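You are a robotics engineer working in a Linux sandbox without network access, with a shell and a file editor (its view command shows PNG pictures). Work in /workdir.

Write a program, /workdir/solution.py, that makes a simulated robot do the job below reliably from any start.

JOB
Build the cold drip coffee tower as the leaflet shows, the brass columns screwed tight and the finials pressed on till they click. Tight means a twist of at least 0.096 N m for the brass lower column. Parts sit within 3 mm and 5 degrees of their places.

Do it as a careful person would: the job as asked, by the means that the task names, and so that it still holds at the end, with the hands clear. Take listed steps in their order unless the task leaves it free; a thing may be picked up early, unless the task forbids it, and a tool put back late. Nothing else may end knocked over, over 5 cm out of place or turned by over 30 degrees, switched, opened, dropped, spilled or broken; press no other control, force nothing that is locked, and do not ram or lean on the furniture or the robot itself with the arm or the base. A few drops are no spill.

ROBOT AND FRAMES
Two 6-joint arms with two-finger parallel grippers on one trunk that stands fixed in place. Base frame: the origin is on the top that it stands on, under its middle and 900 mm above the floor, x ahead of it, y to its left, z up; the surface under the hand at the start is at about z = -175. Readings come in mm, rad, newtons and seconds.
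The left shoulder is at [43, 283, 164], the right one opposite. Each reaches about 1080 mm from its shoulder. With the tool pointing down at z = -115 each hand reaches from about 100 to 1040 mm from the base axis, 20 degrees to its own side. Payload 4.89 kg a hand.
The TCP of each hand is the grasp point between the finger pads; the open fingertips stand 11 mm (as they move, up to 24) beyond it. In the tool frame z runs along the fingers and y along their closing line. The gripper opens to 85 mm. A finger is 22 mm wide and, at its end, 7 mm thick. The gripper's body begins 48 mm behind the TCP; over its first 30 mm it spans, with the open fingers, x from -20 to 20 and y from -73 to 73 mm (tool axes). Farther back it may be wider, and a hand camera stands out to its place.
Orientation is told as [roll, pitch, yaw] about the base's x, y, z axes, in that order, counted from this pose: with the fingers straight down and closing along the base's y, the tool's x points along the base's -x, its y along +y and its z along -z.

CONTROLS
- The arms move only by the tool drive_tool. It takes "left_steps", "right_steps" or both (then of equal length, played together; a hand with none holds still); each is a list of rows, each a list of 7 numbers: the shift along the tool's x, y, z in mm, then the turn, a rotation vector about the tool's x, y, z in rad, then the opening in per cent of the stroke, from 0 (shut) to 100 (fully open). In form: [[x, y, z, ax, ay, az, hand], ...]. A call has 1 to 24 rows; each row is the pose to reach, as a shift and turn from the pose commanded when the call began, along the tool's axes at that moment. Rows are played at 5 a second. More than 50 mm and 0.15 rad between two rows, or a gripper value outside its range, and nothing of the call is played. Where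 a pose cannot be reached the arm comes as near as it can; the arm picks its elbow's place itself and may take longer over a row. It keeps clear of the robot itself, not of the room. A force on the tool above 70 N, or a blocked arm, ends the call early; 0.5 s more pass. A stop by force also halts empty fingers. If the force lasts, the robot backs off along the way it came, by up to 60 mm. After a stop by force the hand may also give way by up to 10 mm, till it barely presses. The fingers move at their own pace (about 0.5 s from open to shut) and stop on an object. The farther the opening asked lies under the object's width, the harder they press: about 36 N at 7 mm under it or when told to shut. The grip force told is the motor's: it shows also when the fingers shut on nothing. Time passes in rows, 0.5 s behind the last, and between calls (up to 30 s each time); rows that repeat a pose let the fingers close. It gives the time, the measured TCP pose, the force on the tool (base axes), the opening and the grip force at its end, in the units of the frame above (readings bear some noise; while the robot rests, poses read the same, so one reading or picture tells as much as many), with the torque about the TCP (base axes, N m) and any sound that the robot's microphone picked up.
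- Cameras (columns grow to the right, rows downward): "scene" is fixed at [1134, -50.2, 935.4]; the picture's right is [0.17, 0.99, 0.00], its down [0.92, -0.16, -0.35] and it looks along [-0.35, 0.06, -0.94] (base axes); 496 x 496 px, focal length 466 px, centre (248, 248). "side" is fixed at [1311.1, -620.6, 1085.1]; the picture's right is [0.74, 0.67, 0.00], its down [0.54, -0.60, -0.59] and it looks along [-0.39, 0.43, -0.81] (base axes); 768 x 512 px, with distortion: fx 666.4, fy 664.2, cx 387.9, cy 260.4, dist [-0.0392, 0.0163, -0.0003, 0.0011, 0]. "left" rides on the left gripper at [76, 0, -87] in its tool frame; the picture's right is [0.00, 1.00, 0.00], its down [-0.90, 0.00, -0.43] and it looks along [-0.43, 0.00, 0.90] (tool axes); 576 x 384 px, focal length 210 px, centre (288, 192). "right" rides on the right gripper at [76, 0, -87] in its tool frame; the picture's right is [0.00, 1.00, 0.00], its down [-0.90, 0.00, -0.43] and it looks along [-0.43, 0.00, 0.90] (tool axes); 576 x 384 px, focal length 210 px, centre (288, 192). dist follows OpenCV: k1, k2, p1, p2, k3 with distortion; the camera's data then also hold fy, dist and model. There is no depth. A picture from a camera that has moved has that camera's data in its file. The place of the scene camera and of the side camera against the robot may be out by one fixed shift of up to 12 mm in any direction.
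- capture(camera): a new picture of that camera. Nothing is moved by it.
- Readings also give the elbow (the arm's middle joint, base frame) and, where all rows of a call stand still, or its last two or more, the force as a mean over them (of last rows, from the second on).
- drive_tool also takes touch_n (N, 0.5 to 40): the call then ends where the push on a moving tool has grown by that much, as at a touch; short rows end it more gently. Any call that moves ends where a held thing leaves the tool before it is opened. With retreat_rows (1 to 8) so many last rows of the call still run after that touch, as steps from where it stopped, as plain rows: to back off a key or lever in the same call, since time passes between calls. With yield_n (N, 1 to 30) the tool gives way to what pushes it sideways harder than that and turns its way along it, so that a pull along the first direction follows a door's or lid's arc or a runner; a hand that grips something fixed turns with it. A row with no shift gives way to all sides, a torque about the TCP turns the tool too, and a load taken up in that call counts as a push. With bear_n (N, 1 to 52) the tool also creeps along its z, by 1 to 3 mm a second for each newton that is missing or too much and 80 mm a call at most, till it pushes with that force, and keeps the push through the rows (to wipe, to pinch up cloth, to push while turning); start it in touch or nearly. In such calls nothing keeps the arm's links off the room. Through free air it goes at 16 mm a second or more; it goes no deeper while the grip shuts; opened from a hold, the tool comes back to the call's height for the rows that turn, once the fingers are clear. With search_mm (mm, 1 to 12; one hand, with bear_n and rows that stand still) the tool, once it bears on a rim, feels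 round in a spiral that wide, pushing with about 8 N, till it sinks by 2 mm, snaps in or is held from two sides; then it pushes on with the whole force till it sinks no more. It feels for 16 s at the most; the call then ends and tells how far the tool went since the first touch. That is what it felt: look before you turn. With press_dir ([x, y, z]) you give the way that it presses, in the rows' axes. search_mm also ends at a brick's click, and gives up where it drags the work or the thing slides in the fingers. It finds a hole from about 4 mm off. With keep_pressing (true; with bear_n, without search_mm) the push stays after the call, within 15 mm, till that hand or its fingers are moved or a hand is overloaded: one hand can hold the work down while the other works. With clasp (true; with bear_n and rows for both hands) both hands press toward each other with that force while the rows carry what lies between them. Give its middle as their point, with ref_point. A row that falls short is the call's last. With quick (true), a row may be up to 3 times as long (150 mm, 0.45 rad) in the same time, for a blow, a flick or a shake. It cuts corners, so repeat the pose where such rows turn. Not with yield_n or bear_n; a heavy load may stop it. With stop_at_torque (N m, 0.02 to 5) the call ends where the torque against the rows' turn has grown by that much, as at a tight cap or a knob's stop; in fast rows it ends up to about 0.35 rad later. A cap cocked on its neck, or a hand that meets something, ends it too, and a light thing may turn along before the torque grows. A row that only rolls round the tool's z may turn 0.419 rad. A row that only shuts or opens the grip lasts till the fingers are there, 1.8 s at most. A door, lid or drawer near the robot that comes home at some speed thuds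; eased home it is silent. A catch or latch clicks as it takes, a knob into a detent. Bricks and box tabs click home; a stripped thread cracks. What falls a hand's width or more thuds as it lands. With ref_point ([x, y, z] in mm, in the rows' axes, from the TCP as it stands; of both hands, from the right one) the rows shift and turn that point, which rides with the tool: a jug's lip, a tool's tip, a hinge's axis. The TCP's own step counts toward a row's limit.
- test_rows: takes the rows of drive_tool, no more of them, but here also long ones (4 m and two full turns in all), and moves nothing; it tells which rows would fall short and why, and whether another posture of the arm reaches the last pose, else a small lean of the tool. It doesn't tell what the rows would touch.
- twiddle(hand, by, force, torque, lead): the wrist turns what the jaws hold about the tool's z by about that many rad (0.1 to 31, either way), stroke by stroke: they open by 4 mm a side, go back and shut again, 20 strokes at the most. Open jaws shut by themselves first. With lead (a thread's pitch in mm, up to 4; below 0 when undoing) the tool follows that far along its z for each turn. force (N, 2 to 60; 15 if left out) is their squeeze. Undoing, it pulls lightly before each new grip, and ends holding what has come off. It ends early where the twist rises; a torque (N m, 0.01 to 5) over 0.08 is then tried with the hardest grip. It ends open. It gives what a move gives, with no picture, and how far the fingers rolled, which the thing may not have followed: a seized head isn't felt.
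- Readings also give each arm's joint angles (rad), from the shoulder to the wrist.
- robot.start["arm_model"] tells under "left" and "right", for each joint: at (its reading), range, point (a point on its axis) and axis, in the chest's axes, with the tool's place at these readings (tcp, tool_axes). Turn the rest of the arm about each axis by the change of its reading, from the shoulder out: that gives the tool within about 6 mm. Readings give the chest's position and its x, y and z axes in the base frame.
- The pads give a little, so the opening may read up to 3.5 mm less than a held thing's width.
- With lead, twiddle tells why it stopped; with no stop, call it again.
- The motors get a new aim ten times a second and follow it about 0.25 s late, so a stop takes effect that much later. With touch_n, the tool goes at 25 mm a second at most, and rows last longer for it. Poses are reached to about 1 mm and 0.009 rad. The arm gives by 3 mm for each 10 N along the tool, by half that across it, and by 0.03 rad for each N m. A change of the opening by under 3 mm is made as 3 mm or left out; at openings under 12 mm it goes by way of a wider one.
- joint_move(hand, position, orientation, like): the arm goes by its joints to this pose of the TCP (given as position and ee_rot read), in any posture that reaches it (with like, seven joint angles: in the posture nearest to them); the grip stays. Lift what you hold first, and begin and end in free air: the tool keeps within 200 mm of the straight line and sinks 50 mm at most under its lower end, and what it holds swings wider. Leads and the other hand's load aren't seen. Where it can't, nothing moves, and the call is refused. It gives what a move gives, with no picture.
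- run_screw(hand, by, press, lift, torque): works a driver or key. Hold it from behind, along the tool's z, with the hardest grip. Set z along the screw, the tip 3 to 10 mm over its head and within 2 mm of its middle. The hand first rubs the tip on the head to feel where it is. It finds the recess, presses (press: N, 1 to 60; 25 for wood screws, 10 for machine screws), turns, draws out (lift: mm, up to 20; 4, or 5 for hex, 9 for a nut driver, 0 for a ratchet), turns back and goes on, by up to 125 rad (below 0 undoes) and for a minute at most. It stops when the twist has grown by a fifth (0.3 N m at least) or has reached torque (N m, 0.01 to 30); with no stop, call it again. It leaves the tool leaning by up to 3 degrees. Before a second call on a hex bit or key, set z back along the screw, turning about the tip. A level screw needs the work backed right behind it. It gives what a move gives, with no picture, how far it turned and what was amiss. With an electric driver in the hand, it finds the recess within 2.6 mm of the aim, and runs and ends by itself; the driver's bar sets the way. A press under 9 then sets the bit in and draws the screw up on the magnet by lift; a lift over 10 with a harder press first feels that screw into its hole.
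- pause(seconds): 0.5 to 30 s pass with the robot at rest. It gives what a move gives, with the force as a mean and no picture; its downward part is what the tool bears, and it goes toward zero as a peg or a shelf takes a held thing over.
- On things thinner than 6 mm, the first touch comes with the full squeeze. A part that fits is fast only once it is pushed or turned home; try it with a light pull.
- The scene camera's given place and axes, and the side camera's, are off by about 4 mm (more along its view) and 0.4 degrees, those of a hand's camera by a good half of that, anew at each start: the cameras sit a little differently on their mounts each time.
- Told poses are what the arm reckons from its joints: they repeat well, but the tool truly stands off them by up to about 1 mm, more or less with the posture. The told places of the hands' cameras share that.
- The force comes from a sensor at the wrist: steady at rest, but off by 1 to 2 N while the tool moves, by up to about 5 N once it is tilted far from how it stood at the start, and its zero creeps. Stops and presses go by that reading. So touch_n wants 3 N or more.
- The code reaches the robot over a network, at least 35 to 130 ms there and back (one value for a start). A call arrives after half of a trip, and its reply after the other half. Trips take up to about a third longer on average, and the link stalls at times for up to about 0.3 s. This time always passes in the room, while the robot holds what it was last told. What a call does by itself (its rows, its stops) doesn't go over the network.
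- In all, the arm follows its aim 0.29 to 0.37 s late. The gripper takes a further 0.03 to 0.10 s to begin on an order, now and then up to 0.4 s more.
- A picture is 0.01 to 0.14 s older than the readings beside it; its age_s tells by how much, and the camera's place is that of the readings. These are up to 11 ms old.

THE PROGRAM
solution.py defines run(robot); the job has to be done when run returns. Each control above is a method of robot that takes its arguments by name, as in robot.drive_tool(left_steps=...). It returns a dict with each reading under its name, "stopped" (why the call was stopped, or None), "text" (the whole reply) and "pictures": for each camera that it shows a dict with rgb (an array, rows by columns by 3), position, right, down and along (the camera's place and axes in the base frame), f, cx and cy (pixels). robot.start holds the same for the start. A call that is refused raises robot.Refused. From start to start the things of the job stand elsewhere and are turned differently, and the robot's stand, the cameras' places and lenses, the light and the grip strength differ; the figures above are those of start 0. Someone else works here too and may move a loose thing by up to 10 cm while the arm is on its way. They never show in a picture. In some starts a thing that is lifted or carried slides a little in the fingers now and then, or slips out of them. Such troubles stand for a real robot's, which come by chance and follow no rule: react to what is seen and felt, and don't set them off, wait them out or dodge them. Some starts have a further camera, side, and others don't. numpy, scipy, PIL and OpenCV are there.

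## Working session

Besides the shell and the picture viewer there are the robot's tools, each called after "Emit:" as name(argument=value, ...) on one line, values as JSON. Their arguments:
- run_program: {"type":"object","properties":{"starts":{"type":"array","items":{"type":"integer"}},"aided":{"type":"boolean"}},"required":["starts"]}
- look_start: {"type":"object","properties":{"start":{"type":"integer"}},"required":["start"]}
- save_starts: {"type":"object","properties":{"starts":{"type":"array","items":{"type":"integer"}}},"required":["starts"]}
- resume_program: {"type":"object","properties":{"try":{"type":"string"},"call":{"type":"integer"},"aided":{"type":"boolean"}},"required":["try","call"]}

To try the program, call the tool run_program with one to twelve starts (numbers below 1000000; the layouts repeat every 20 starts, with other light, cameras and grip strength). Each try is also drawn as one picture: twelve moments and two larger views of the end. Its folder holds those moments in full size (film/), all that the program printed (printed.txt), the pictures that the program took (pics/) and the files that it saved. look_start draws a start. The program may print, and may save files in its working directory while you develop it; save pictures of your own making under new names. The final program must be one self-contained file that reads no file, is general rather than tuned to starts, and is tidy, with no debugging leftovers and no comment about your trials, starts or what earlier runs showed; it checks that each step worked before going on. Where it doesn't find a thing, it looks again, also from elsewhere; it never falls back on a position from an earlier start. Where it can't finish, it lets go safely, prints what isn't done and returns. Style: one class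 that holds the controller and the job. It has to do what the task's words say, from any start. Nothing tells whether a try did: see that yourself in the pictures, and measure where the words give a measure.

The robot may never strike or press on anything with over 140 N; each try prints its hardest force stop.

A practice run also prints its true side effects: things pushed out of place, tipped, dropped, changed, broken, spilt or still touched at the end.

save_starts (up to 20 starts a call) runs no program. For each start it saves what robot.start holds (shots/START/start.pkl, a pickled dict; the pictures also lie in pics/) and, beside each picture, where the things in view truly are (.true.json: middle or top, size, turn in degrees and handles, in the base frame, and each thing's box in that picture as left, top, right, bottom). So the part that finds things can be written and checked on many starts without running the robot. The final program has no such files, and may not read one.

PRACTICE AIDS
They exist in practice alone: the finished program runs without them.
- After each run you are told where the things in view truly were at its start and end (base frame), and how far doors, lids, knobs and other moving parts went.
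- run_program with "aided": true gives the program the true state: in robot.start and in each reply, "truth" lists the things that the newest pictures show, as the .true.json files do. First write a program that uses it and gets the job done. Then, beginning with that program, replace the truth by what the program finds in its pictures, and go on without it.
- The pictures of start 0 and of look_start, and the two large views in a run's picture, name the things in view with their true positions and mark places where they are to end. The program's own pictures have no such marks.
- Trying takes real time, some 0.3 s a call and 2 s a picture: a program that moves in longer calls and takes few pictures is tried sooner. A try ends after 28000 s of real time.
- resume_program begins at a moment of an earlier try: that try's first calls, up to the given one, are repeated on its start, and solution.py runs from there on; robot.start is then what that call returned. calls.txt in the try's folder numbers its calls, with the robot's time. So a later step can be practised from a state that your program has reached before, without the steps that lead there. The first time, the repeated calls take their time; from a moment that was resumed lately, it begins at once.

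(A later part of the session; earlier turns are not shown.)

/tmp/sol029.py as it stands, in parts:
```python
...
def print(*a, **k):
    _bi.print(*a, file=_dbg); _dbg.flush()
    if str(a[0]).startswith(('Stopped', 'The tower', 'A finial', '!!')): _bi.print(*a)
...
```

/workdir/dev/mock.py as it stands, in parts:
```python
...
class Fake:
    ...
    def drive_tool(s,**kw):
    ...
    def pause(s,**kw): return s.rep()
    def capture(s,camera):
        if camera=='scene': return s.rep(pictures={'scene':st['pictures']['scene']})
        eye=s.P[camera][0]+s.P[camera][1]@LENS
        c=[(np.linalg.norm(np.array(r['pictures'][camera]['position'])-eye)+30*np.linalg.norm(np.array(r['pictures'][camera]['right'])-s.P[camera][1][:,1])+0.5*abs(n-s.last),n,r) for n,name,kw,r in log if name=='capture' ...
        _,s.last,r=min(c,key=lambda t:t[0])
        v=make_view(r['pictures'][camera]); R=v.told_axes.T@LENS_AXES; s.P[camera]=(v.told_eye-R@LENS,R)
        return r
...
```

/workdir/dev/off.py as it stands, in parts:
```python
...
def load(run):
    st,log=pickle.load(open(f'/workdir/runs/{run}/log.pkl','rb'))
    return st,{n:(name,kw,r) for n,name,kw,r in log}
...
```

Emit:
resume_program(try="032_start246", call=210, aided=true)

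```text
start 246: the program crashed; ended at 626 s after 1 calls; force stops 0; side effects: ct upper2 is still touched; picture: runs/033_start246/film.png
truly, at the start (base frame, mm): coffee tower base middle [757.0, -57.0, -159.0], turned 127.0 degrees; small coffee carafe middle [617.0, 346.0, -138.0], turned 90.0 degrees; carafe funnel middle [728.0, -373.0, -161.0], turned 120.0 degrees; black upper column middle [675.0, -425.0, -122.0], turned 90.0 degrees; black upper column middle [675.0, -340.0, -122.0], turned 90.0 degrees; black upper column middle [675.0, -255.0, -122.0], turned 90.0 degrees; walnut tower shelf middle [632.0, 206.0, -155.0], turned 90.0 degrees; walnut tower shelf middle [777.0, 315.0, -155.0], turned 90.0 degrees; amber grounds cup middle [692.0, 345.0, -141.0], turned 90.0 degrees; white filter disc middle [820.0, -425.0, -155.0], turned 90.0 degrees; steel drip spreader middle [820.0, -340.0, -159.0], turned 90.0 degrees; blue water chamber middle [762.0, 175.0, -136.0], turned 90.0 degrees; red drip valve middle [835.0, 175.0, -149.0], turned 90.0 degrees; walnut chamber lid middle [820.0, -255.0, -158.0], turned 90.0 degrees; brass lower column middle [605.0, -425.0, -113.0], turned 90.0 degrees; brass lower column middle [605.0, -340.0, -113.0], turned 90.0 degrees
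truly, at the end (base frame, mm): coffee tower base middle [757.0, -57.0, -159.0], turned 126.0 degrees; small coffee carafe middle [757.0, -57.0, -122.0], turned 65.0 degrees; carafe funnel middle [757.0, -57.0, -88.0], turned 90.0 degrees; black upper column middle [675.0, -425.0, -122.0], turned 90.0 degrees; black upper column middle [675.0, -340.0, -122.0], turned 90.0 degrees; black upper column middle [709.0, -92.0, -3.0], turned 95.0 degrees; walnut tower shelf middle [756.0, -42.0, -56.0], turned 6.0 degrees; walnut tower shelf middle [777.0, 315.0, -155.0], turned 90.0 degrees; amber grounds cup middle [758.0, -57.0, -36.0], turned 116.0 degrees; white filter disc middle [758.0, -57.0, -32.0], turned 115.0 degrees; steel drip spreader middle [873.0, 92.0, -156.0], turned 169.0 degrees; blue water chamber middle [763.0, 175.0, -136.0], turned 90.0 degrees; red drip valve middle [836.0, 175.0, -149.0], turned 90.0 degrees; walnut chamber lid middle [820.0, -255.0, -158.0], turned 90.0 degrees; brass lower column middle [750.0, 3.0, -97.0], turned 98.0 degrees; brass lower column middle [812.0, -81.0, -97.0], turned 97.0 degrees
start t 625.9 [709.1, -92.3, 20.0] [0.1, -0.2, 0.1] 18.0 thud None
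     black upper column [675.0, -425.0, -122.0] 0
     black upper column [675.0, -340.0, -122.0] 0
     black upper column [709.0, -92.0, -3.0] 0
     walnut tower shelf [756.0, -42.0, -56.0] 0
     walnut tower shelf [777.0, 315.0, -155.0] 0
     amber grounds cup [758.0, -57.0, -36.0] 0
     white filter disc [758.0, -57.0, -32.0] 0
     steel drip spreader [830.0, -3.0, -131.0] 133
t: 625.9
left_position: [619.5, 599.4, 129.3]
left_ee_rot: [-0.002, -0.001, 0.0]
left_wrist_force: [0.4, -0.4, -0.6]
left_ft_torque: [0.05, 0.07, 0.0]
left_gripper_width: 85.3
left_gripper_force: 0.0
left_joint angles: [-0.541, 0.318, 0.0, 1.778, 2.096, 1.567, -0.543]
left_elbow: [177.0, 482.1, 567.8]
right_position: [709.1, -92.3, 20.0]
right_ee_rot: [0.007, 0.002, 0.082]
right_wrist_force: [0.1, -0.2, 0.1]
right_ft_torque: [0.01, 0.02, 0.02]
right_gripper_width: 18.0
right_gripper_force: 38.6
right_joint angles: [0.279, 0.742, 0.0, 1.41, 2.15, 1.564, 0.197]
right_elbow: [333.8, -334.2, 477.0]
right joints allow a turn about the tool's z of: [2.793, -3.142]
chest position: [0.0, -0.1, 164.0]
chest axes: [[1.0, 0.0, 0.0], [0.0, 1.0, 0.0], [0.0, 0.0, 1.0]]
heard: thud
Traceback (most recent call last):
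  File "solution.py", line 10, in run
    show('cap', robot.capture(camera='right'))
    ~~~~^^^^^^^^^^^^^^^^^^^^^^^^^^^^^^^^^^^^^^
  File "solution.py", line 3, in show
    print(tag, 't', r['t'], r['right_position'], r['right_wrist_force'], r['right_gripper_width'], r.get('heard'), r.get('stopped'))
                    ~^^^^^
KeyError: 't'
```

```bash
cd /workdir && cat > solution.py <<'E'
import numpy as np
def show(tag, r):
    print(tag, 't', r.get('t'), r.get('right_position'), r.get('right_wrist_force'), r.get('right_gripper_width'), r.get('heard'), r.get('stopped'), end=' ')
    for t in r.get('truth', []):
        if any(k in t['name'] for k in ('spreader', 'cup')) or ('shelf' in t['name'] and t['centre'][2] > -100):
            print('|', t['name'].split()[-1], t.get('centre'), t.get('tilt'), t.get('turn', t.get('turn_deg')), end=' ')
    print()
def run(robot):
    show('start', robot.start)
    print(robot.start['truth'][0])
    for k in range(24):
        r = robot.drive_tool(right_steps=[[0,0,1.0,0,0,0,0]], touch_n=4); show('down %d' % k, r)
        if r['stopped']: break
    robot.capture(camera='right')
E
```

```text
(no output)
```

Emit:
resume_program(try="032_start246", call=209, aided=true)

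```text
start 246: the program ran to its end; ended at 646 s after 25 calls; force stops 0; side effects: ct upper2 is still touched; picture: runs/034_start246/film.png
truly, at the start (base frame, mm): coffee tower base middle [757.0, -57.0, -159.0], turned 127.0 degrees; small coffee carafe middle [617.0, 346.0, -138.0], turned 90.0 degrees; carafe funnel middle [728.0, -373.0, -161.0], turned 120.0 degrees; black upper column middle [675.0, -425.0, -122.0], turned 90.0 degrees; black upper column middle [675.0, -340.0, -122.0], turned 90.0 degrees; black upper column middle [675.0, -255.0, -122.0], turned 90.0 degrees; walnut tower shelf middle [632.0, 206.0, -155.0], turned 90.0 degrees; walnut tower shelf middle [777.0, 315.0, -155.0], turned 90.0 degrees; amber grounds cup middle [692.0, 345.0, -141.0], turned 90.0 degrees; white filter disc middle [820.0, -425.0, -155.0], turned 90.0 degrees; steel drip spreader middle [820.0, -340.0, -159.0], turned 90.0 degrees; blue water chamber middle [762.0, 175.0, -136.0], turned 90.0 degrees; red drip valve middle [835.0, 175.0, -149.0], turned 90.0 degrees; walnut chamber lid middle [820.0, -255.0, -158.0], turned 90.0 degrees; brass lower column middle [605.0, -425.0, -113.0], turned 90.0 degrees; brass lower column middle [605.0, -340.0, -113.0], turned 90.0 degrees
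truly, at the end (base frame, mm): coffee tower base middle [757.0, -57.0, -159.0], turned 126.0 degrees; small coffee carafe middle [757.0, -57.0, -122.0], turned 65.0 degrees; carafe funnel middle [757.0, -57.0, -88.0], turned 90.0 degrees; black upper column middle [675.0, -425.0, -122.0], turned 90.0 degrees; black upper column middle [675.0, -340.0, -122.0], turned 90.0 degrees; black upper column middle [709.0, -92.0, -3.0], turned 95.0 degrees; walnut tower shelf middle [756.0, -42.0, -56.0], turned 6.0 degrees; walnut tower shelf middle [777.0, 315.0, -155.0], turned 90.0 degrees; amber grounds cup middle [757.0, -56.0, -36.0], turned 91.0 degrees; white filter disc middle [756.0, -57.0, -32.0], turned 91.0 degrees; steel drip spreader middle [756.0, -57.0, -1.0], turned 90.0 degrees; blue water chamber middle [763.0, 175.0, -136.0], turned 90.0 degrees; red drip valve middle [836.0, 175.0, -149.0], turned 90.0 degrees; walnut chamber lid middle [820.0, -255.0, -158.0], turned 90.0 degrees; brass lower column middle [750.0, 3.0, -97.0], turned 98.0 degrees; brass lower column middle [812.0, -81.0, -97.0], turned 96.0 degrees
, 28.7] [0.9, -0.1, 2.1] 18.0 None None | shelf [756.0, -42.0, -56.0] 0 None | cup [756.0, -56.0, -36.0] 0 None | spreader [756.0, -57.0, -1.0] 0 None 
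down 11 t 634.5 [708.9, -92.4, 28.0] [1.2, -0.1, 0.6] 18.0 None None | shelf [756.0, -42.0, -56.0] 0 None | cup [756.0, -56.0, -36.0] 0 None | spreader [756.0, -57.0, -1.0] 0 None 
down 12 t 635.5 [709.0, -92.4, 26.5] [0.6, 0.0, 0.6] 18.0 None None | shelf [756.0, -42.0, -56.0] 0 None | cup [756.0, -56.0, -36.0] 0 None | spreader [756.0, -57.0, -1.0] 0 None 
down 13 t 636.4 [708.8, -92.5, 25.6] [0.2, 0.4, 0.9] 18.0 None None | shelf [756.0, -42.0, -56.0] 0 None | cup [756.0, -56.0, -36.0] 0 None | spreader [756.0, -57.0, -1.0] 0 None 
down 14 t 637.4 [709.0, -92.4, 24.4] [0.2, 0.3, 0.9] 18.0 None None | shelf [756.0, -42.0, -56.0] 0 None | cup [756.0, -56.0, -36.0] 0 None | spreader [756.0, -57.0, -1.0] 0 None 
down 15 t 638.3 [709.0, -92.5, 23.2] [0.4, 0.2, 0.8] 18.0 None None | shelf [756.0, -42.0, -56.0] 0 None | cup [756.0, -56.0, -36.0] 0 None | spreader [756.0, -57.0, -1.0] 0 None 
down 16 t 639.3 [709.1, -92.2, 22.1] [0.4, 0.3, 0.8] 18.0 None None | shelf [756.0, -42.0, -56.0] 0 None | cup [756.0, -56.0, -36.0] 0 None | spreader [756.0, -57.0, -1.0] 0 None 
down 17 t 640.2 [709.1, -92.3, 22.1] [0.4, 0.2, 0.3] 18.0 None None | shelf [756.0, -42.0, -56.0] 0 None | cup [756.0, -56.0, -36.0] 0 None | spreader [756.0, -57.0, -1.0] 0 None 
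down 18 t 641.2 [709.2, -92.3, 21.0] [0.4, 0.2, 0.5] 18.0 None None | shelf [756.0, -42.0, -56.0] 0 None | cup [756.0, -56.0, -36.0] 0 None | spreader [756.0, -57.0, -1.0] 0 None 
down 19 t 642.1 [709.1, -92.3, 19.7] [0.5, 0.0, 0.0] 18.0 None None | shelf [756.0, -42.0, -56.0] 0 None | cup [756.0, -56.0, -36.0] 0 None | spreader [756.0, -57.0, -1.0] 0 None 
down 20 t 643.0 [709.3, -92.2, 19.1] [0.4, -0.3, 1.3] 18.0 None None | shelf [756.0, -42.0, -56.0] 0 None | cup [756.0, -56.0, -36.0] 0 None | spreader [756.0, -57.0, -1.0] 0 None 
down 21 t 644.0 [709.3, -92.2, 19.1] [-0.2, -0.6, 3.1] 18.0 None None | shelf [756.0, -42.0, -56.0] 0 None | cup [756.0, -56.0, -36.0] 0 None | spreader [756.0, -57.0, -1.0] 0 None 
down 22 t 644.9 [709.4, -92.2, 19.1] [-0.4, -0.9, 5.0] 18.0 None None | shelf [756.0, -42.0, -56.0] 0 None | cup [756.0, -56.0, -36.0] 0 None | spreader [756.0, -57.0, -1.0] 0 None 
down 23 t 645.9 [709.5, -92.1, 19.1] [-1.2, -0.4, 7.4] 18.0 None None | shelf [756.0, -42.0, -56.0] 0 None | cup [757.0, -56.0, -36.0] 0 None | spreader [756.0, -57.0, -1.0] 0 None
```

```bash
cd /workdir && cut -c1-200 runs/034_start246/printed.txt | head -16; python - <<'E'
import json
for f in ('226','236','243'):
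    print(f, json.load(open(f'/workdir/runs/032_start246/pics/{f}_right.json'))['position'])
E
python - <<'E'
import cv2,numpy as np
ims=[cv2.resize(cv2.imread(f'/workdir/runs/032_start246/pics/{f}_right.png')[110:290,200:380],None,fx=3.5,fy=3.5,interpolation=cv2.INTER_CUBIC) for f in ('210','226')]
cv2.imwrite('/tmp/z.png',np.hstack(ims))
E
```

```text
start t 623.1 [708.7, -92.1, 39.3] [0.1, -0.1, 0.1] 18.0 None None | shelf [756.0, -42.0, -56.0] 0 None | cup [756.0, -56.0, -36.0] 0 None | spreader [756.0, -57.0, -1.0] 0 None 
{'name': 'coffee tower base', 'centre': [757.0, -57.0, -159.0], 'size': [164.0, 164.0, 32.0], 'yaw': 126.0, 'tilt': 0, 'foot_top_z': [-175.0, -143.0]}
down 0 t 624.1 [709.0, -91.9, 38.4] [0.6, 0.0, 0.2] 18.0 None None | shelf [756.0, -42.0, -56.0] 0 None | cup [756.0, -56.0, -36.0] 0 None | spreader [756.0, -57.0, -1.0] 0 None 
down 1 t 625.0 [709.0, -92.0, 37.2] [0.2, 0.7, 0.4] 18.0 None None | shelf [756.0, -42.0, -56.0] 0 None | cup [756.0, -56.0, -36.0] 0 None | spreader [756.0, -57.0, -1.0] 0 None 
down 2 t 626.0 [708.7, -92.1, 35.8] [0.6, 0.5, 0.7] 18.0 None None | shelf [756.0, -42.0, -56.0] 0 None | cup [756.0, -56.0, -36.0] 0 None | spreader [756.0, -57.0, -1.0] 0 None 
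down 3 t 626.9 [708.7, -92.1, 35.8] [0.6, 0.5, 0.5] 18.0 None None | shelf [756.0, -42.0, -56.0] 0 None | cup [756.0, -56.0, -36.0] 0 None | spreader [756.0, -57.0, -1.0] 0 None 
down 4 t 627.9 [708.6, -92.0, 34.7] [0.6, 0.2, 0.3] 18.0 None None | shelf [756.0, -42.0, -56.0] 0 None | cup [756.0, -56.0, -36.0] 0 None | spreader [756.0, -57.0, -1.0] 0 None 
down 5 t 628.8 [708.8, -92.0, 33.7] [0.6, 0.1, 0.4] 18.0 None None | shelf [756.0, -42.0, -56.0] 0 None | cup [756.0, -56.0, -36.0] 0 None | spreader [756.0, -57.0, -1.0] 0 None 
down 6 t 629.8 [708.4, -92.0, 32.6] [0.4, 0.4, 0.7] 18.0 None None | shelf [756.0, -42.0, -56.0] 0 None | cup [756.0, -56.0, -36.0] 0 None | spreader [756.0, -57.0, -1.0] 0 None 
down 7 t 630.7 [708.7, -92.1, 31.5] [0.1, 0.3, 0.7] 18.0 None None | shelf [756.0, -42.0, -56.0] 0 None | cup [756.0, -56.0, -36.0] 0 None | spreader [756.0, -57.0, -1.0] 0 None 
down 8 t 631.7 [708.7, -91.9, 30.1] [0.1, 0.5, 0.4] 18.0 None None | shelf [756.0, -42.0, -56.0] 0 None | cup [756.0, -56.0, -36.0] 0 None | spreader [756.0, -57.0, -1.0] 0 None 
down 9 t 632.6 [708.7, -92.2, 29.1] [0.2, 0.2, 1.2] 18.0 None None | shelf [756.0, -42.0, -56.0] 0 None | cup [756.0, -56.0, -36.0] 0 None | spreader [756.0, -57.0, -1.0] 0 None 
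down 10 t 633.6 [708.9, -92.3, 28.7] [0.9, -0.1, 2.1] 18.0 None None | shelf [756.0, -42.0, -56.0] 0 None | cup [756.0, -56.0, -36.0] 0 None | spreader [756.0, -57.0, -1.0] 0 None 
down 11 t 634.5 [708.9, -92.4, 28.0] [1.2, -0.1, 0.6] 18.0 None None | shelf [756.0, -42.0, -56.0] 0 None | cup [756.0, -56.0, -36.0] 0 None | spreader [756.0, -57.0, -1.0] 0 None 
down 12 t 635.5 [709.0, -92.4, 26.5] [0.6, 0.0, 0.6] 18.0 None None | shelf [756.0, -42.0, -56.0] 0 None | cup [756.0, -56.0, -36.0] 0 None | spreader [756.0, -57.0, -1.0] 0 None 
down 13 t 636.4 [708.8, -92.5, 25.6] [0.2, 0.4, 0.9] 18.0 None None | shelf [756.0, -42.0, -56.0] 0 None | cup [756.0, -56.0, -36.0] 0 None | spreader [756.0, -57.0, -1.0] 0 None 
226 [680.1, -56.6, 155.7]
236 [633.6, -97.5, 183.3]
243 [634.1, -99.0, 190.2]
```

```bash
cd /workdir && cat > /tmp/probe_head.py <<'E'
import numpy as np
def show(tag, r):
    print(tag, 't', r.get('t'), r.get('right_position'), r.get('right_wrist_force'), r.get('right_gripper_width'), r.get('heard'), r.get('stopped'), end=' ')
    for t in r.get('truth', []):
        if any(k in t['name'] for k in ('spreader', 'cup')):
            print('|', t['name'].split()[-1], t.get('centre'), t.get('tilt'), t.get('yaw'), end=' ')
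    print()
E
cat /tmp/probe_head.py - > solution.py <<'E'
def run(robot):
    r = robot.drive_tool(right_steps=[[0,0,1.93*k,0,0,0,0] for k in range(1,11)], touch_n=4); show('down', r)
    show('pause', robot.pause(seconds=1))
E
```

```text
(no output)
```

Emit:
resume_program(try="032_start246", call=209, aided=true)

```text
start 246: the program ran to its end; ended at 628 s after 2 calls; force stops 0; side effects: ct upper2 is still touched; picture: runs/035_start246/film.png
truly, at the start (base frame, mm): coffee tower base middle [757.0, -57.0, -159.0], turned 127.0 degrees; small coffee carafe middle [617.0, 346.0, -138.0], turned 90.0 degrees; carafe funnel middle [728.0, -373.0, -161.0], turned 120.0 degrees; black upper column middle [675.0, -425.0, -122.0], turned 90.0 degrees; black upper column middle [675.0, -340.0, -122.0], turned 90.0 degrees; black upper column middle [675.0, -255.0, -122.0], turned 90.0 degrees; walnut tower shelf middle [632.0, 206.0, -155.0], turned 90.0 degrees; walnut tower shelf middle [777.0, 315.0, -155.0], turned 90.0 degrees; amber grounds cup middle [692.0, 345.0, -141.0], turned 90.0 degrees; white filter disc middle [820.0, -425.0, -155.0], turned 90.0 degrees; steel drip spreader middle [820.0, -340.0, -159.0], turned 90.0 degrees; blue water chamber middle [762.0, 175.0, -136.0], turned 90.0 degrees; red drip valve middle [835.0, 175.0, -149.0], turned 90.0 degrees; walnut chamber lid middle [820.0, -255.0, -158.0], turned 90.0 degrees; brass lower column middle [605.0, -425.0, -113.0], turned 90.0 degrees; brass lower column middle [605.0, -340.0, -113.0], turned 90.0 degrees
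truly, at the end (base frame, mm): coffee tower base middle [757.0, -57.0, -159.0], turned 126.0 degrees; small coffee carafe middle [757.0, -57.0, -122.0], turned 65.0 degrees; carafe funnel middle [757.0, -57.0, -88.0], turned 90.0 degrees; black upper column middle [675.0, -425.0, -122.0], turned 90.0 degrees; black upper column middle [675.0, -340.0, -122.0], turned 90.0 degrees; black upper column middle [709.0, -92.0, -2.0], turned 95.0 degrees; walnut tower shelf middle [756.0, -42.0, -56.0], turned 6.0 degrees; walnut tower shelf middle [777.0, 315.0, -155.0], turned 90.0 degrees; amber grounds cup middle [756.0, -56.0, -36.0], turned 91.0 degrees; steel drip spreader middle [756.0, -57.0, -1.0], turned 90.0 degrees; blue water chamber middle [763.0, 175.0, -136.0], turned 90.0 degrees; red drip valve middle [836.0, 175.0, -149.0], turned 90.0 degrees; walnut chamber lid middle [820.0, -255.0, -158.0], turned 90.0 degrees; brass lower column middle [750.0, 3.0, -97.0], turned 98.0 degrees; brass lower column middle [812.0, -81.0, -97.0], turned 97.0 degrees; brass lower column middle [709.0, -92.0, -97.0], turned 95.0 degrees
down t 625.9 [709.3, -92.1, 20.2] [0.0, 0.0, 0.2] 18.0 None None | cup [756.0, -56.0, -36.0] 0 91.0 | spreader [756.0, -57.0, -1.0] 0 90.0 
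pause t 627.5 [709.3, -92.1, 20.2] [-0.1, -0.1, 0.2] 18.0 None None | cup [756.0, -56.0, -36.0] 0 91.0 | spreader [756.0, -57.0, -1.0] 0 90.0
```

```bash
cd /workdir && cat /tmp/probe_head.py - > solution.py <<'E'
def where(r):
    return [(t['centre'], t['tilt'], t['yaw']) for t in r['truth'] if 'spreader' in t['name']]
def run(robot):
    rng = np.random.default_rng(1)
    r = robot.drive_tool(right_steps=[[0,0,1.5*k,0,0,0,0] for k in range(1,11)]); show('down', r)
    z, first = 39.3 - 15, where(r)
    for k in range(400):
        to = 19.6 + rng.uniform(0, 5)
        r = robot.drive_tool(right_steps=[[0,0,(z-to)*j/3,0,0,0,0] for j in (1,2,3)])
        now = where(r)
        if not now or np.abs(np.subtract(now[0][0], first[0][0])).max() > 1.5 or now[0][1] > 1 or abs(now[0][2]-first[0][2]) > 3:
            print('kick at', k, 'from', round(z,1), 'to', round(to,1)); show('k', r); show('p', robot.pause(seconds=1)); return
        z = to
    show('none', r)
E
```

```text
(no output)
```

Emit:
resume_program(try="032_start246", call=209, aided=true)

```text
start 246: the program ran to its end; ended at 990 s after 270 calls; force stops 0; side effects: ct upper2 is still touched; picture: runs/036_start246/film.png
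truly, at the start (base frame, mm): coffee tower base middle [757.0, -57.0, -159.0], turned 127.0 degrees; small coffee carafe middle [617.0, 346.0, -138.0], turned 90.0 degrees; carafe funnel middle [728.0, -373.0, -161.0], turned 120.0 degrees; black upper column middle [675.0, -425.0, -122.0], turned 90.0 degrees; black upper column middle [675.0, -340.0, -122.0], turned 90.0 degrees; black upper column middle [675.0, -255.0, -122.0], turned 90.0 degrees; walnut tower shelf middle [632.0, 206.0, -155.0], turned 90.0 degrees; walnut tower shelf middle [777.0, 315.0, -155.0], turned 90.0 degrees; amber grounds cup middle [692.0, 345.0, -141.0], turned 90.0 degrees; white filter disc middle [820.0, -425.0, -155.0], turned 90.0 degrees; steel drip spreader middle [820.0, -340.0, -159.0], turned 90.0 degrees; blue water chamber middle [762.0, 175.0, -136.0], turned 90.0 degrees; red drip valve middle [835.0, 175.0, -149.0], turned 90.0 degrees; walnut chamber lid middle [820.0, -255.0, -158.0], turned 90.0 degrees; brass lower column middle [605.0, -425.0, -113.0], turned 90.0 degrees; brass lower column middle [605.0, -340.0, -113.0], turned 90.0 degrees
truly, at the end (base frame, mm): coffee tower base middle [757.0, -57.0, -159.0], turned 126.0 degrees; small coffee carafe middle [757.0, -57.0, -122.0], turned 65.0 degrees; carafe funnel middle [757.0, -57.0, -88.0], turned 90.0 degrees; black upper column middle [675.0, -425.0, -122.0], turned 90.0 degrees; black upper column middle [675.0, -340.0, -122.0], turned 90.0 degrees; black upper column middle [709.0, -92.0, 2.0], turned 95.0 degrees; walnut tower shelf middle [756.0, -42.0, -56.0], turned 6.0 degrees; walnut tower shelf middle [777.0, 315.0, -155.0], turned 90.0 degrees; amber grounds cup middle [757.0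, -58.0, -36.0], turned 61.0 degrees; white filter disc middle [757.0, -58.0, -32.0], turned 48.0 degrees; steel drip spreader middle [747.0, -81.0, 5.0], turned 3.0 degrees; blue water chamber middle [763.0, 175.0, -136.0], turned 90.0 degrees; red drip valve middle [836.0, 175.0, -149.0], turned 90.0 degrees; walnut chamber lid middle [820.0, -255.0, -158.0], turned 90.0 degrees; brass lower column middle [750.0, 3.0, -97.0], turned 98.0 degrees; brass lower column middle [812.0, -81.0, -97.0], turned 97.0 degrees
down t 625.9 [709.2, -92.1, 24.5] [0.3, -0.3, 0.4] 18.0 None None | cup [756.0, -56.0, -36.0] 0 91.0 | spreader [756.0, -57.0, -1.0] 0 90.0 
kick at 267 from 20.1 to 24.4
k t 988.7 [709.0, -92.3, 25.0] [-0.3, -0.6, -0.5] 18.0 None None | cup [757.0, -58.0, -36.0] 0 61.0 | spreader [747.0, -81.0, 5.0] 0 3.0 
p t 990.3 [709.0, -92.3, 25.0] [-0.3, -0.2, -0.2] 18.0 None None | cup [757.0, -58.0, -36.0] 0 61.0 | spreader [747.0, -81.0, 5.0] 0 3.0
```

```bash
cd /workdir && cat /tmp/probe_head.py - > solution.py <<'E'
def where(r):
    return [(t['centre'], t['tilt'], t['yaw']) for t in r['truth'] if 'spreader' in t['name']]
def run(robot):
    r = robot.drive_tool(right_steps=[[0,0,-20*k,0,0,0,0] for k in range(1,6)]); show('up', r)
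    first = where(r)
    for k in range(60):
        r = robot.pause(seconds=30)
        now = where(r)
        if not now or np.abs(np.subtract(now[0][0], first[0][0])).max() > 1.5 or now[0][1] > 1 or abs(now[0][2]-first[0][2]) > 3:
            show('kick', r); return
    show('none', r)
E
```

```text
(no output)
```

Emit:
resume_program(try="032_start246", call=209, aided=true)

```text
start 246: the program ran to its end; ended at 2462 s after 61 calls; force stops 0; side effects: ct upper2 is still touched; picture: runs/037_start246/film.png
truly, at the start (base frame, mm): coffee tower base middle [757.0, -57.0, -159.0], turned 127.0 degrees; small coffee carafe middle [617.0, 346.0, -138.0], turned 90.0 degrees; carafe funnel middle [728.0, -373.0, -161.0], turned 120.0 degrees; black upper column middle [675.0, -425.0, -122.0], turned 90.0 degrees; black upper column middle [675.0, -340.0, -122.0], turned 90.0 degrees; black upper column middle [675.0, -255.0, -122.0], turned 90.0 degrees; walnut tower shelf middle [632.0, 206.0, -155.0], turned 90.0 degrees; walnut tower shelf middle [777.0, 315.0, -155.0], turned 90.0 degrees; amber grounds cup middle [692.0, 345.0, -141.0], turned 90.0 degrees; white filter disc middle [820.0, -425.0, -155.0], turned 90.0 degrees; steel drip spreader middle [820.0, -340.0, -159.0], turned 90.0 degrees; blue water chamber middle [762.0, 175.0, -136.0], turned 90.0 degrees; red drip valve middle [835.0, 175.0, -149.0], turned 90.0 degrees; walnut chamber lid middle [820.0, -255.0, -158.0], turned 90.0 degrees; brass lower column middle [605.0, -425.0, -113.0], turned 90.0 degrees; brass lower column middle [605.0, -340.0, -113.0], turned 90.0 degrees
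truly, at the end (base frame, mm): coffee tower base middle [757.0, -57.0, -159.0], turned 126.0 degrees; small coffee carafe middle [757.0, -57.0, -122.0], turned 65.0 degrees; carafe funnel middle [757.0, -57.0, -88.0], turned 90.0 degrees; black upper column middle [675.0, -425.0, -122.0], turned 90.0 degrees; black upper column middle [675.0, -340.0, -122.0], turned 90.0 degrees; black upper column middle [709.0, -92.0, 117.0], turned 98.0 degrees; walnut tower shelf middle [756.0, -42.0, -56.0], turned 6.0 degrees; walnut tower shelf middle [777.0, 315.0, -155.0], turned 90.0 degrees; amber grounds cup middle [756.0, -56.0, -36.0], turned 91.0 degrees; steel drip spreader middle [756.0, -57.0, -1.0], turned 90.0 degrees; blue water chamber middle [763.0, 175.0, -136.0], turned 90.0 degrees; red drip valve middle [836.0, 175.0, -149.0], turned 90.0 degrees; walnut chamber lid middle [820.0, -255.0, -158.0], turned 90.0 degrees; brass lower column middle [750.0, 3.0, -97.0], turned 98.0 degrees; brass lower column middle [812.0, -81.0, -97.0], turned 97.0 degrees; brass lower column middle [709.0, -92.0, -97.0], turned 95.0 degrees
up t 624.9 [709.0, -91.9, 140.3] [0.5, 0.5, -0.4] 18.0 None None | cup [756.0, -56.0, -36.0] 0 91.0 | spreader [756.0, -57.0, -1.0] 0 90.0 
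none t 2462.1 [709.0, -91.8, 139.8] [0.7, -0.6, 0.0] 18.0 None None | cup [756.0, -56.0, -36.0] 0 91.0 | spreader [756.0, -57.0, -1.0] 0 90.0
```

```bash
cd /workdir && cat dev/p2_vision.py
```

```text
# ---------------------------------------------------------------- pictures

WOOD = np.array([0.52, 0.40, 0.30])
TABLE_TOP = grid(np.arange(250, 880, 15), span(600, 15), [TABLE_Z])


def make_view(picture, mount=np.zeros(6)):
    """Prepares a picture for fitting; mount is the shift and turn of the camera in its own axes."""
    rgb = picture["rgb"].astype(np.float32) / 255
    left, _, right = np.linalg.svd(np.array([picture[k] for k in ("right", "down", "along")]))
    lab = cv2.cvtColor(rgb, cv2.COLOR_RGB2Lab)
    soft = cv2.GaussianBlur(lab, (0, 0), 0.7)
    du, dv = (cv2.Sobel(soft, cv2.CV_32F, i, 1 - i, scale=1 / 8) for i in (1, 0))
    uu, vv, uv = (du * du).sum(axis=2), (dv * dv).sum(axis=2), (du * dv).sum(axis=2)
    free = np.zeros(rgb.shape[:2], np.uint8)
    free[3:-3, 3:-3] = 1
    view = remounted(Record(told_eye=np.array(picture["position"], float), told_axes=left @ right,
                            f=picture["f"], centre=np.array([picture["cx"], picture["cy"]]) - 0.5,
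                            grain=np.dstack([uu - vv, 2 * uv]) / (uu + vv + 3.0)[..., None],
                            lab=lab, free=free), mount)
    view.hsv = cv2.cvtColor(cv2.GaussianBlur(balanced(view, rgb), (0, 0), 0.6), cv2.COLOR_RGB2HSV)
    view.hsv[..., 0] -= 360 * (view.hsv[..., 0] > 330)
    return view


def balanced(view, rgb):
    """The picture without its colour cast, as told by the table's wood."""
    uv = project(view, TABLE_TOP)
    r, g, b = colours = pixels(rgb, uv[pixels(view.free, uv) > 0]).T
    wood = colours[:, (r > 0.2) & (g < 0.9 * r) & (b < 0.75 * r) & (b < g)]
    if wood.shape[1] < 30:
        return rgb
    gain = np.float32(WOOD / np.median(wood, axis=1))
    return np.minimum(np.minimum(rgb * gain, gain.min()) / np.sqrt(gain[1]), 1)


def remounted(view, mount):
    return Record(**{**vars(view), "eye": view.told_eye + mount[:3] @ view.told_axes,
                     "axes": turn(mount[3:]) @ view.told_axes})


def project(view, points):
    seen = (points - view.eye) @ view.axes.T
    return view.centre + view.f * seen[..., :2] / np.maximum(seen[..., 2:], 5.0)


def on_level(view, uv, z):
    """Where the rays of pixels meet the level z."""
    rays = np.column_stack([(uv - view.centre) / view.f, np.ones(len(uv))]) @ view.axes
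    return view.eye + rays * (z - view.eye[2]) / rays[:, 2:]


def normals(view, points, tangents):
    return unit(project(view, points + 0.1 * tangents) - project(view, points))[..., ::-1] * [1, -1]


def cover(view, points):
    """Takes what lies behind the convex hull of the points out of the view."""
    hull = cv2.convexHull(np.int32(np.clip(project(view, points), -4000, 4000)))
    cv2.fillConvexPoly(view.free, hull, 0)
    cv2.polylines(view.free, [hull], True, 0, 3)


def cover_thing(view, item):
    for piece in item.shape.pieces:
        cover(view, item.p + piece.skin @ item.R.T)


def cover_edges(view, item, others=()):
    points, tangents = outline(item, view.eye, others)
    ends = project(view, points[:, None] + tangents[:, None] * [[-1.5], [1.5]])
    cv2.polylines(view.free, list(np.int32(np.clip(np.rint(ends), -9, 4000))), False, 0, 2)


def rub_out(view, item):
    """Takes a known thing out of the view, but for a flat top on which something may lie."""
    if item.shape.period:
        cover_edges(view, item)
    else:
        cover_thing(view, item)


def in_sight(view, item, others=()):
    """The share of the thing's outline that lies open in the view."""
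    points = outline(item, view.eye, others)[0]
    return pixels(view.free, project(view, points)).sum() / max(len(outline(item, view.eye)[0]), 1)


def coloured(view, bounds):
    low, high = np.array(bounds, np.float32).T
    return ((view.hsv >= low) & (view.hsv <= high)).all(axis=2)


def edge_scores(view, points, tangents, shifts):
    """For each shift of an outline, how well the picture's edges run along it (up to 1)."""
    n = normals(view, points + shifts.mean(axis=0), tangents)
    wanted = np.column_stack([n[:, 0] ** 2 - n[:, 1] ** 2, 2 * n[:, 0] * n[:, 1]])
    uv = project(view, points + shifts[:, None])
    free = pixels(view.free, uv)
    agreement = (pixels(view.grain, uv) * wanted).sum(axis=2)
    return (agreement * free).sum(axis=1) / np.maximum(free.sum(axis=1), 0.5 * len(points) + 1)


def nearest_edges(view, uv, n, reach):
    """Where an edge crosses the normal of each outline pixel, and which of them have one."""
    if not len(uv):
        return uv, np.zeros(0, bool)
    steps = np.arange(-reach - 0.75, reach + 0.76, 0.25)
    profile = 0
    for aside in (-1, 0, 1):
        at = uv[:, None] + steps[:, None] * n[:, None] + aside * (n[:, None, ::-1] * [1, -1])
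        profile = profile + cv2.remap(view.lab, at.astype(np.float32), None, cv2.INTER_CUBIC) / 3
    slope, steps = np.linalg.norm(profile[:, 4:] - profile[:, :-4], axis=2), steps[3:-3]
    before, here, after = slope[:, :-2], slope[:, 1:-1], slope[:, 2:]
    merit = here * (here >= before) * (here > after) * np.exp(-0.5 * (steps / reach) ** 2)
    best = np.arange(len(uv)), merit.argmax(axis=1)
    bend = np.minimum(before[best] - 2 * here[best] + after[best], -1e-6)
    offset = steps[best[1]] + np.clip(0.125 * (before[best] - after[best]) / bend, -0.25, 0.25)
    return uv + offset[:, None] * n, merit[best] > 2.0


def solve(scene, spread, others=(), reaches=(3, 2, 1.5, 1.5)):
    """Fits outlines to edges. scene(x) lists (view, thing) pairs for the unknowns x, which are
    expected within spread of zero. Returns x and the share of the outline that met an edge."""
    spread = np.asarray(spread, float)
    x, share = np.zeros(len(spread)), 0.0
    for reach in reaches:
        matches, total = [], 0
        for view, item in scene(x):
            points, tangents = outline(item, view.eye, others)
            seen = pixels(view.free, project(view, points)) > 0
            points, n = points[seen], normals(view, points[seen], tangents[seen])
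            edges, found = nearest_edges(view, project(view, points), n, reach)
            matches.append(((points[found] - item.p) @ item.R, edges[found], n[found]))
            total += len(points)
        if total < 12:
            return x, 0.0

        def misses(x):
            return np.concatenate([((project(view, local @ item.R.T + item.p) - edges) * n).sum(axis=1)
                                   for (view, item), (local, edges, n) in zip(scene(x), matches)])

        miss = misses(x)
        slopes = np.column_stack([misses(x + step) - miss for step in np.diag(spread / 100)]) * 100
        change = np.zeros(len(x))
        for _ in range(6):
            weight = 2.0 / (1 + ((miss + slopes @ change) / (0.25 * reach)) ** 2)
            change = -np.linalg.solve((slopes.T * weight) @ slopes + np.eye(len(x)),
                                      (slopes.T * weight) @ miss + x / spread)
        x = x + change * spread
        share = (np.abs(miss + slopes @ change) < 0.7).sum() / total
    return x, share


def settle(views, item, freedoms, others=()):
    """Fits a thing's pose. freedoms: rows of (shift, rotation vector), each as long as expected."""
    freedoms = np.array(freedoms, float)

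    def posed(x):
        return moved(item, x @ freedoms[:, :3], turn(x @ freedoms[:, 3:]), middle_of(item))

    x, share = solve(lambda x: [(view, posed(x)) for view in views], np.ones(len(freedoms)), others)
    return posed(x), share


def apart(view, item, other):
    """By how many pixels the outlines of two poses of a thing lie apart in the view."""
    points, tangents = outline(item, view.eye)
    steps = project(view, (points - item.p) @ item.R @ other.R.T + other.p) - project(view, points)
    across = np.abs((steps * normals(view, points, tangents)).sum(axis=1))
    return np.percentile(across * pixels(view.free, project(view, points)), 90)


STILL = np.zeros((1, 3))
ON_LEVEL = np.diag([3, 3, 0, 0, 0, 0.05])[[0, 1, 5]]
ANY_WAY = np.diag([3, 3, 3, 0.1, 0.1, 0.1])


def level_shifts(reach, step):
    return grid(span(reach, step), span(reach, step), [0.0])


def best_shift(views, item, shifts, turns=STILL, others=()):
    """The thing at that shift and turn where its outline meets most edges, and its score."""
    best, best_score = item, -1.0
    for rotvec in turns:
        turned = moved(item, 0, turn(rotvec), middle_of(item))
        scores = np.mean([edge_scores(view, *outline(turned, view.eye, others), shifts)
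                          for view in views], axis=0)
        if scores.max() > best_score:
            best, best_score = moved(turned, shifts[scores.argmax()]), scores.max()
    return best, best_score


def near(view, item, reach, others=()):
    """Roughly where the view shows a thing that is within reach of its last place."""
    turns = stack(*span(0.07, 0.035)) if item.shape.period else STILL
    return best_shift([view], item, level_shifts(reach, 1.0), turns, others)[0]


def follow(view, item, reach, others=()):
    """Fits a thing near its last place. Returns it and the share of its outline that was met."""
    return settle([view], near(view, item, reach, others), ON_LEVEL, others)


def sight(view, item):
    """Fits a standing thing as one view shows it, however far off the camera's told place is."""
    ray = unit(item.p - view.eye)
    fits = [settle([view], near(view, moved(item, depth * ray), 10), [*ON_LEVEL, (*4 * ray, 0, 0, 0)])
            for depth in (-9, -3, 3, 9)]
    return max(fits, key=lambda fit: fit[1])[0]


def colour_share(view, item, shifts, mask):
    uv = project(view, item.shape.core @ item.R.T + item.p + shifts[:, None])
    free = pixels(view.free, uv)
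    return (pixels(mask, uv) * free).sum(axis=1) / np.maximum(free.sum(axis=1), 0.6 * uv.shape[1])


def likeness(view, item):
    """How far the view shows the thing's colour in its place (0 to 1)."""
    if item.shape.clear:
        return 1.0
    return min(colour_share(view, item, STILL, coloured(view, item.shape.colour))[0] / 0.7, 1.0)


def rated(views, item, others=(), freedoms=ON_LEVEL):
    """The thing fitted where it is, with the trust that the pictures give it (0 to 1)."""
    item, share = settle(views, item, freedoms, others)
    score = best_shift(views, item, STILL, others=others)[1]
    item.trust = max(likeness(view, item) for view in views) * np.sqrt(share * max(score, 0.0))
    return item


def support(view, item, others):
    """How much edge in the view the thing's pose explains beyond what chance would."""
    points, tangents = outline(item, view.eye, others)
    seen = pixels(view.free, project(view, points)) > 0
    length = np.linalg.norm(project(view, points + tangents) - project(view, points), axis=1)[seen].sum()
    return (edge_scores(view, points[seen], tangents[seen], STILL)[0] - 0.3) * length


def attitudes(kind, angle, z):
    """A thing resting at this tilt on the level z, turned to all sides."""
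    turns = int(np.clip(0.55 * SHAPES[kind].height, 20, 64)) if np.sin(angle) > 0.01 else 1
    return [resting(kind, leaning(2 * np.pi * k / turns, angle), z * UP) for k in range(turns)]


def detect(view, poses, centre, reach, most):
    """The likeliest places, best first, within reach of the centre, of a thing in one of the poses."""
    form = poses[0].shape
    mask = coloured(view, form.colour) | form.clear
    tile, hits = grid(np.arange(-24, 24, 2.0), np.arange(-24, 24, 2.0), [0.0]), [np.zeros((1, 5))]
    for k, pose in enumerate(poses):
        for middle in at_height(centre, 0) + level_shifts(reach, 48.0):
            item = moved(pose, middle)
            colour = colour_share(view, item, tile, mask)
            shifts, colour = tile[colour > 0.55], colour[colour > 0.55]
            if len(shifts):
                points, tangents = outline(item, view.eye)
                if form.period:
                    round_part = np.linalg.norm((points - item.p) @ item.R[:, :2], axis=1) < 41.5
                    points, tangents = points[round_part], tangents[round_part]
                scores = edge_scores(view, points, tangents, shifts) * np.minimum(1, colour / 0.8)
                hits.append(np.column_stack([scores, np.full(len(scores), k), middle + shifts])[scores > 0.2])
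    hits, found = np.vstack(hits), []
    while len(found) < most and hits[:, 0].any():
        _, k, *place = hits[hits[:, 0].argmax()]
        hits[np.linalg.norm(hits[:, 2:] - place, axis=1) < form.radius + 4, 0] = 0
        item = moved(poses[int(k)], place)
        turns = np.outer(np.arange(0, form.period or 0.04, 0.04), item.R[:, 2])
        found.append(rated([view], best_shift([view], item, level_shifts(2, 1.0), turns)[0]))
    return sorted(found, key=lambda item: -item.trust)


def standing(view, kind, table_z, most):
    """The likeliest places in the view of things of a kind that wait on the table."""
    poses = attitudes(kind, 0.0, table_z + SHAPES[kind].rest)
    return detect(view, poses, view.eye + [50, 0, 0], 240, most)


def refine(views, item, others):
    """Fits a thing that is only roughly known, in place and attitude, to several views."""
    for axis in np.vstack([np.eye(3), np.eye(3) / 2]):
        item = best_shift(views, item, grid(*[span(3, 1.5)] * 3), np.outer(span(0.24, 0.08), axis), others)[0]
    return rated(views, item, others, ANY_WAY)


def recognise(views, hunch, others, table_z):
    """Works out from several views how a thing lies that is suspected in about this place."""
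    def merit(item):
        shown = sum(support(view, item, others) * (0.5 + 0.5 * likeness(view, item)) for view in views)
        return shown * (1 - 0.02 * tilt(item.R)) - 20 * max(table_z - 2.5 - bottom_of(item), 0)

    form, guesses = hunch.shape, [hunch]
    slants = [a for a in np.arange(0.35, 1.5 if form.period else 3.0, 0.35)
              if np.abs(np.subtract(form.tilts, a)).min() > 0.17]
    for angle in form.tilts + slants:
        poses = attitudes(hunch.kind, angle, bottom_of(hunch))
        for view in views[:2 if angle in slants else 4]:
            guesses += detect(view, poses, middle_of(hunch), 0, 1)
    around = grid(span(16, 2), span(16, 2), span(24, 2))
    guesses = sorted((best_shift(views, guess, around, others=others)[0] for guess in guesses), key=merit)
    distinct = [guess for k, guess in enumerate(guesses)
                if all(angle_between(guess.R, better.R) > 0.1 for better in guesses[k + 1:])]
    item = max((refine(views, guess, others) for guess in distinct[-8:]), key=merit)
    off = min(np.subtract(form.tilts, tilt(item.R)), key=abs)
    level = moved(item, 0, turn(off * unit(np.cross(UP, item.R[:, 2]))), middle_of(item))
    level = rated(views, level, others, ANY_WAY[[0, 1, 2, 5]])
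    return level if level.trust > item.trust - 0.04 and abs(off) < 0.15 else item


def fit_mount(views, base):
    """From several views of the base: how the camera sits, where the base stands, and the share
    of its outline that is then met."""
    spread = np.array([2.5, 2.5, 4] + [0.004] * 3 + [8, 8, 1.0, 0.05])
    marks = ring(COLUMN_CIRCLE, 20, 6)

    def scene(x):
        item = moved(base, x[6:9], spin(x[9]))
        return [(remounted(view, x[:6]), item) for view in views]

    def marked(pairs):
        return np.ravel([project(view, marks @ item.R.T + item.p) for view, item in pairs])

    sighted = marked([(view, sight(view, base)) for view in views])
    rough = spread * least_squares(lambda x: np.append(2 * (marked(scene(x * spread)) - sighted), x),
                                   np.zeros(len(spread)), loss="soft_l1").x
    x, share = solve(lambda x: scene(rough + x), spread)
    return (rough + x)[:6], scene(rough + x)[0][1], share


def find_tray(view, bounds, table_z):
    """The tray of this colour, or None."""
    mask = np.uint8(coloured(view, bounds)) * view.free
    blobs, _ = cv2.findContours(mask, cv2.RETR_EXTERNAL, cv2.CHAIN_APPROX_NONE)
    if not blobs:
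        return None
    border = on_level(view, max(blobs, key=cv2.contourArea)[:, 0], table_z + TRAY_SIZE[2])
    tray = thing("tray", [*cv2.minAreaRect(np.float32(border[:, :2]))[0], table_z])
    tray = best_shift([view], tray, level_shifts(33, 3), stack(*span(0.4, 0.02)))[0]
    tray, score = best_shift([view], tray, level_shifts(3, 0.5), stack(*span(0.02, 0.004)))
    return tray if score > 0.5 else None


def find_leaflet(views):
    """The leaflet, which leans on its stand behind the left tray."""
    places = grid(np.arange(380, 610, 4), np.arange(0, 400, 4), [0])
    return best_shift(views, thing("leaflet", TABLE_Z * UP), places, stack(*span(0.44, 0.02)))[0]
```

```bash
cd /workdir && cat /tmp/probe_head.py - > /tmp/probe_w.py <<'E'
def where(r):
    return {t['name'].split()[-1]: (t['centre'], t['tilt'], t['yaw']) for t in r['truth'] if 'spreader' in t['name'] or 'cup' in t['name']}
def wiggle(robot, r, z, low, high, hand, calls):
    rng = np.random.default_rng(2); last = where(r); n = 0
    for k in range(calls):
        tos = np.repeat(rng.uniform(low, high, 8), 3)
        r = robot.drive_tool(right_steps=[[0,0,z-to,0,0,0,hand] for to in tos]); z = tos[-1]
        now = where(r)
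        if r['stopped'] or set(now) != set(last) or any(np.abs(np.subtract(now[a][0], last[a][0])).max() > 1.5 or abs(now[a][2]-last[a][2]) > 3 for a in now):
            show('kick %d' % k, r); n += 1
            if n > 5 or r['stopped']: return
        last = now
    show('end', r)
E
cat /tmp/probe_w.py - > solution.py <<'E'
def run(robot):
    robot.drive_tool(right_steps=[[0,0,2.0*k,0,0,0,0] for k in range(1,11)])
    robot.drive_tool(right_steps=[[0,0,0,0,0,0,32]])
    robot.drive_tool(right_steps=[[0,0,-10,0,0,0,32],[0,0,-20,0,0,0,32]])
    r = robot.drive_tool(right_steps=[[0,0,0,0,0,0,0]]); show('regripped', r)
    wiggle(robot, r, 39.3, 39.6, 44.6, 0, 280)
E
```

```text
(no output)
```

Emit:
resume_program(try="032_start246", call=209, aided=true)

```text
start 246: the program ran to its end; ended at 2184 s after 284 calls; force stops 0; side effects: ct upper2 is still touched; picture: runs/038_start246/film.png
truly, at the start (base frame, mm): coffee tower base middle [757.0, -57.0, -159.0], turned 127.0 degrees; small coffee carafe middle [617.0, 346.0, -138.0], turned 90.0 degrees; carafe funnel middle [728.0, -373.0, -161.0], turned 120.0 degrees; black upper column middle [675.0, -425.0, -122.0], turned 90.0 degrees; black upper column middle [675.0, -340.0, -122.0], turned 90.0 degrees; black upper column middle [675.0, -255.0, -122.0], turned 90.0 degrees; walnut tower shelf middle [632.0, 206.0, -155.0], turned 90.0 degrees; walnut tower shelf middle [777.0, 315.0, -155.0], turned 90.0 degrees; amber grounds cup middle [692.0, 345.0, -141.0], turned 90.0 degrees; white filter disc middle [820.0, -425.0, -155.0], turned 90.0 degrees; steel drip spreader middle [820.0, -340.0, -159.0], turned 90.0 degrees; blue water chamber middle [762.0, 175.0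, -136.0], turned 90.0 degrees; red drip valve middle [835.0, 175.0, -149.0], turned 90.0 degrees; walnut chamber lid middle [820.0, -255.0, -158.0], turned 90.0 degrees; brass lower column middle [605.0, -425.0, -113.0], turned 90.0 degrees; brass lower column middle [605.0, -340.0, -113.0], turned 90.0 degrees
truly, at the end (base frame, mm): coffee tower base middle [757.0, -57.0, -159.0], turned 126.0 degrees; small coffee carafe middle [757.0, -56.0, -122.0], turned 65.0 degrees; carafe funnel middle [757.0, -57.0, -88.0], turned 90.0 degrees; black upper column middle [675.0, -425.0, -122.0], turned 90.0 degrees; black upper column middle [675.0, -340.0, -122.0], turned 90.0 degrees; black upper column middle [709.0, -92.0, 1.0], turned 97.0 degrees; walnut tower shelf middle [756.0, -41.0, -56.0], turned 6.0 degrees; walnut tower shelf middle [777.0, 315.0, -155.0], turned 90.0 degrees; amber grounds cup middle [658.0, 144.0, -144.0], turned 179.0 degrees; white filter disc middle [503.0, -19.0, -159.0], turned -165.0 degrees; steel drip spreader middle [786.0, -220.0, -152.0], turned 44.0 degrees; blue water chamber middle [763.0, 175.0, -136.0], turned 90.0 degrees; red drip valve middle [836.0, 175.0, -149.0], turned 90.0 degrees; walnut chamber lid middle [822.0, -258.0, -158.0], turned 92.0 degrees; brass lower column middle [751.0, 3.0, -97.0], turned 97.0 degrees; brass lower column middle [812.0, -81.0, -97.0], turned 98.0 degrees
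regripped t 629.4 [708.9, -92.3, 39.7] [0.0, -0.1, -0.4] 18.0 None None | cup [756.0, -56.0, -36.0] 0 91.0 | spreader [756.0, -57.0, -1.0] 0 90.0 
kick 23 t 762.6 [709.3, -92.4, 41.4] [-0.3, -0.4, 0.9] 18.0 thud None | cup [758.0, -58.0, -36.0] 0 72.0 | spreader [786.0, -220.0, -152.0] 5 44.0 
kick 30 t 801.4 [709.0, -92.1, 40.5] [0.0, -0.2, 0.2] 18.0 thud None | cup [658.0, 144.0, -144.0] 90 179.0 | spreader [786.0, -220.0, -152.0] 5 44.0 
end t 2183.6 [708.8, -92.3, 43.9] [0.3, -0.9, 0.5] 18.0 None None | cup [658.0, 144.0, -144.0] 90 179.0 | spreader [786.0, -220.0, -152.0] 5 44.0
```

```bash
cd /workdir && cat /tmp/probe_w.py - > solution.py <<'E'
def run(robot):
    r = robot.drive_tool(right_steps=[[0,0,1.0*k,0,0,0,0] for k in range(1,11)]); show('A 6..11', r)
    wiggle(robot, r, 29.3, 25.1, 30.1, 0, 150)
    z = robot.pause(seconds=0.5)['right_position'][2]
    r = robot.drive_tool(right_steps=[[0,0,(z-20.0)*k/6,0,0,0,0] for k in range(1,7)]); show('B still', r)
    wiggle(robot, r, 20.0, 20.0, 20.0, 0, 150)
E
```

```text
(no output)
```

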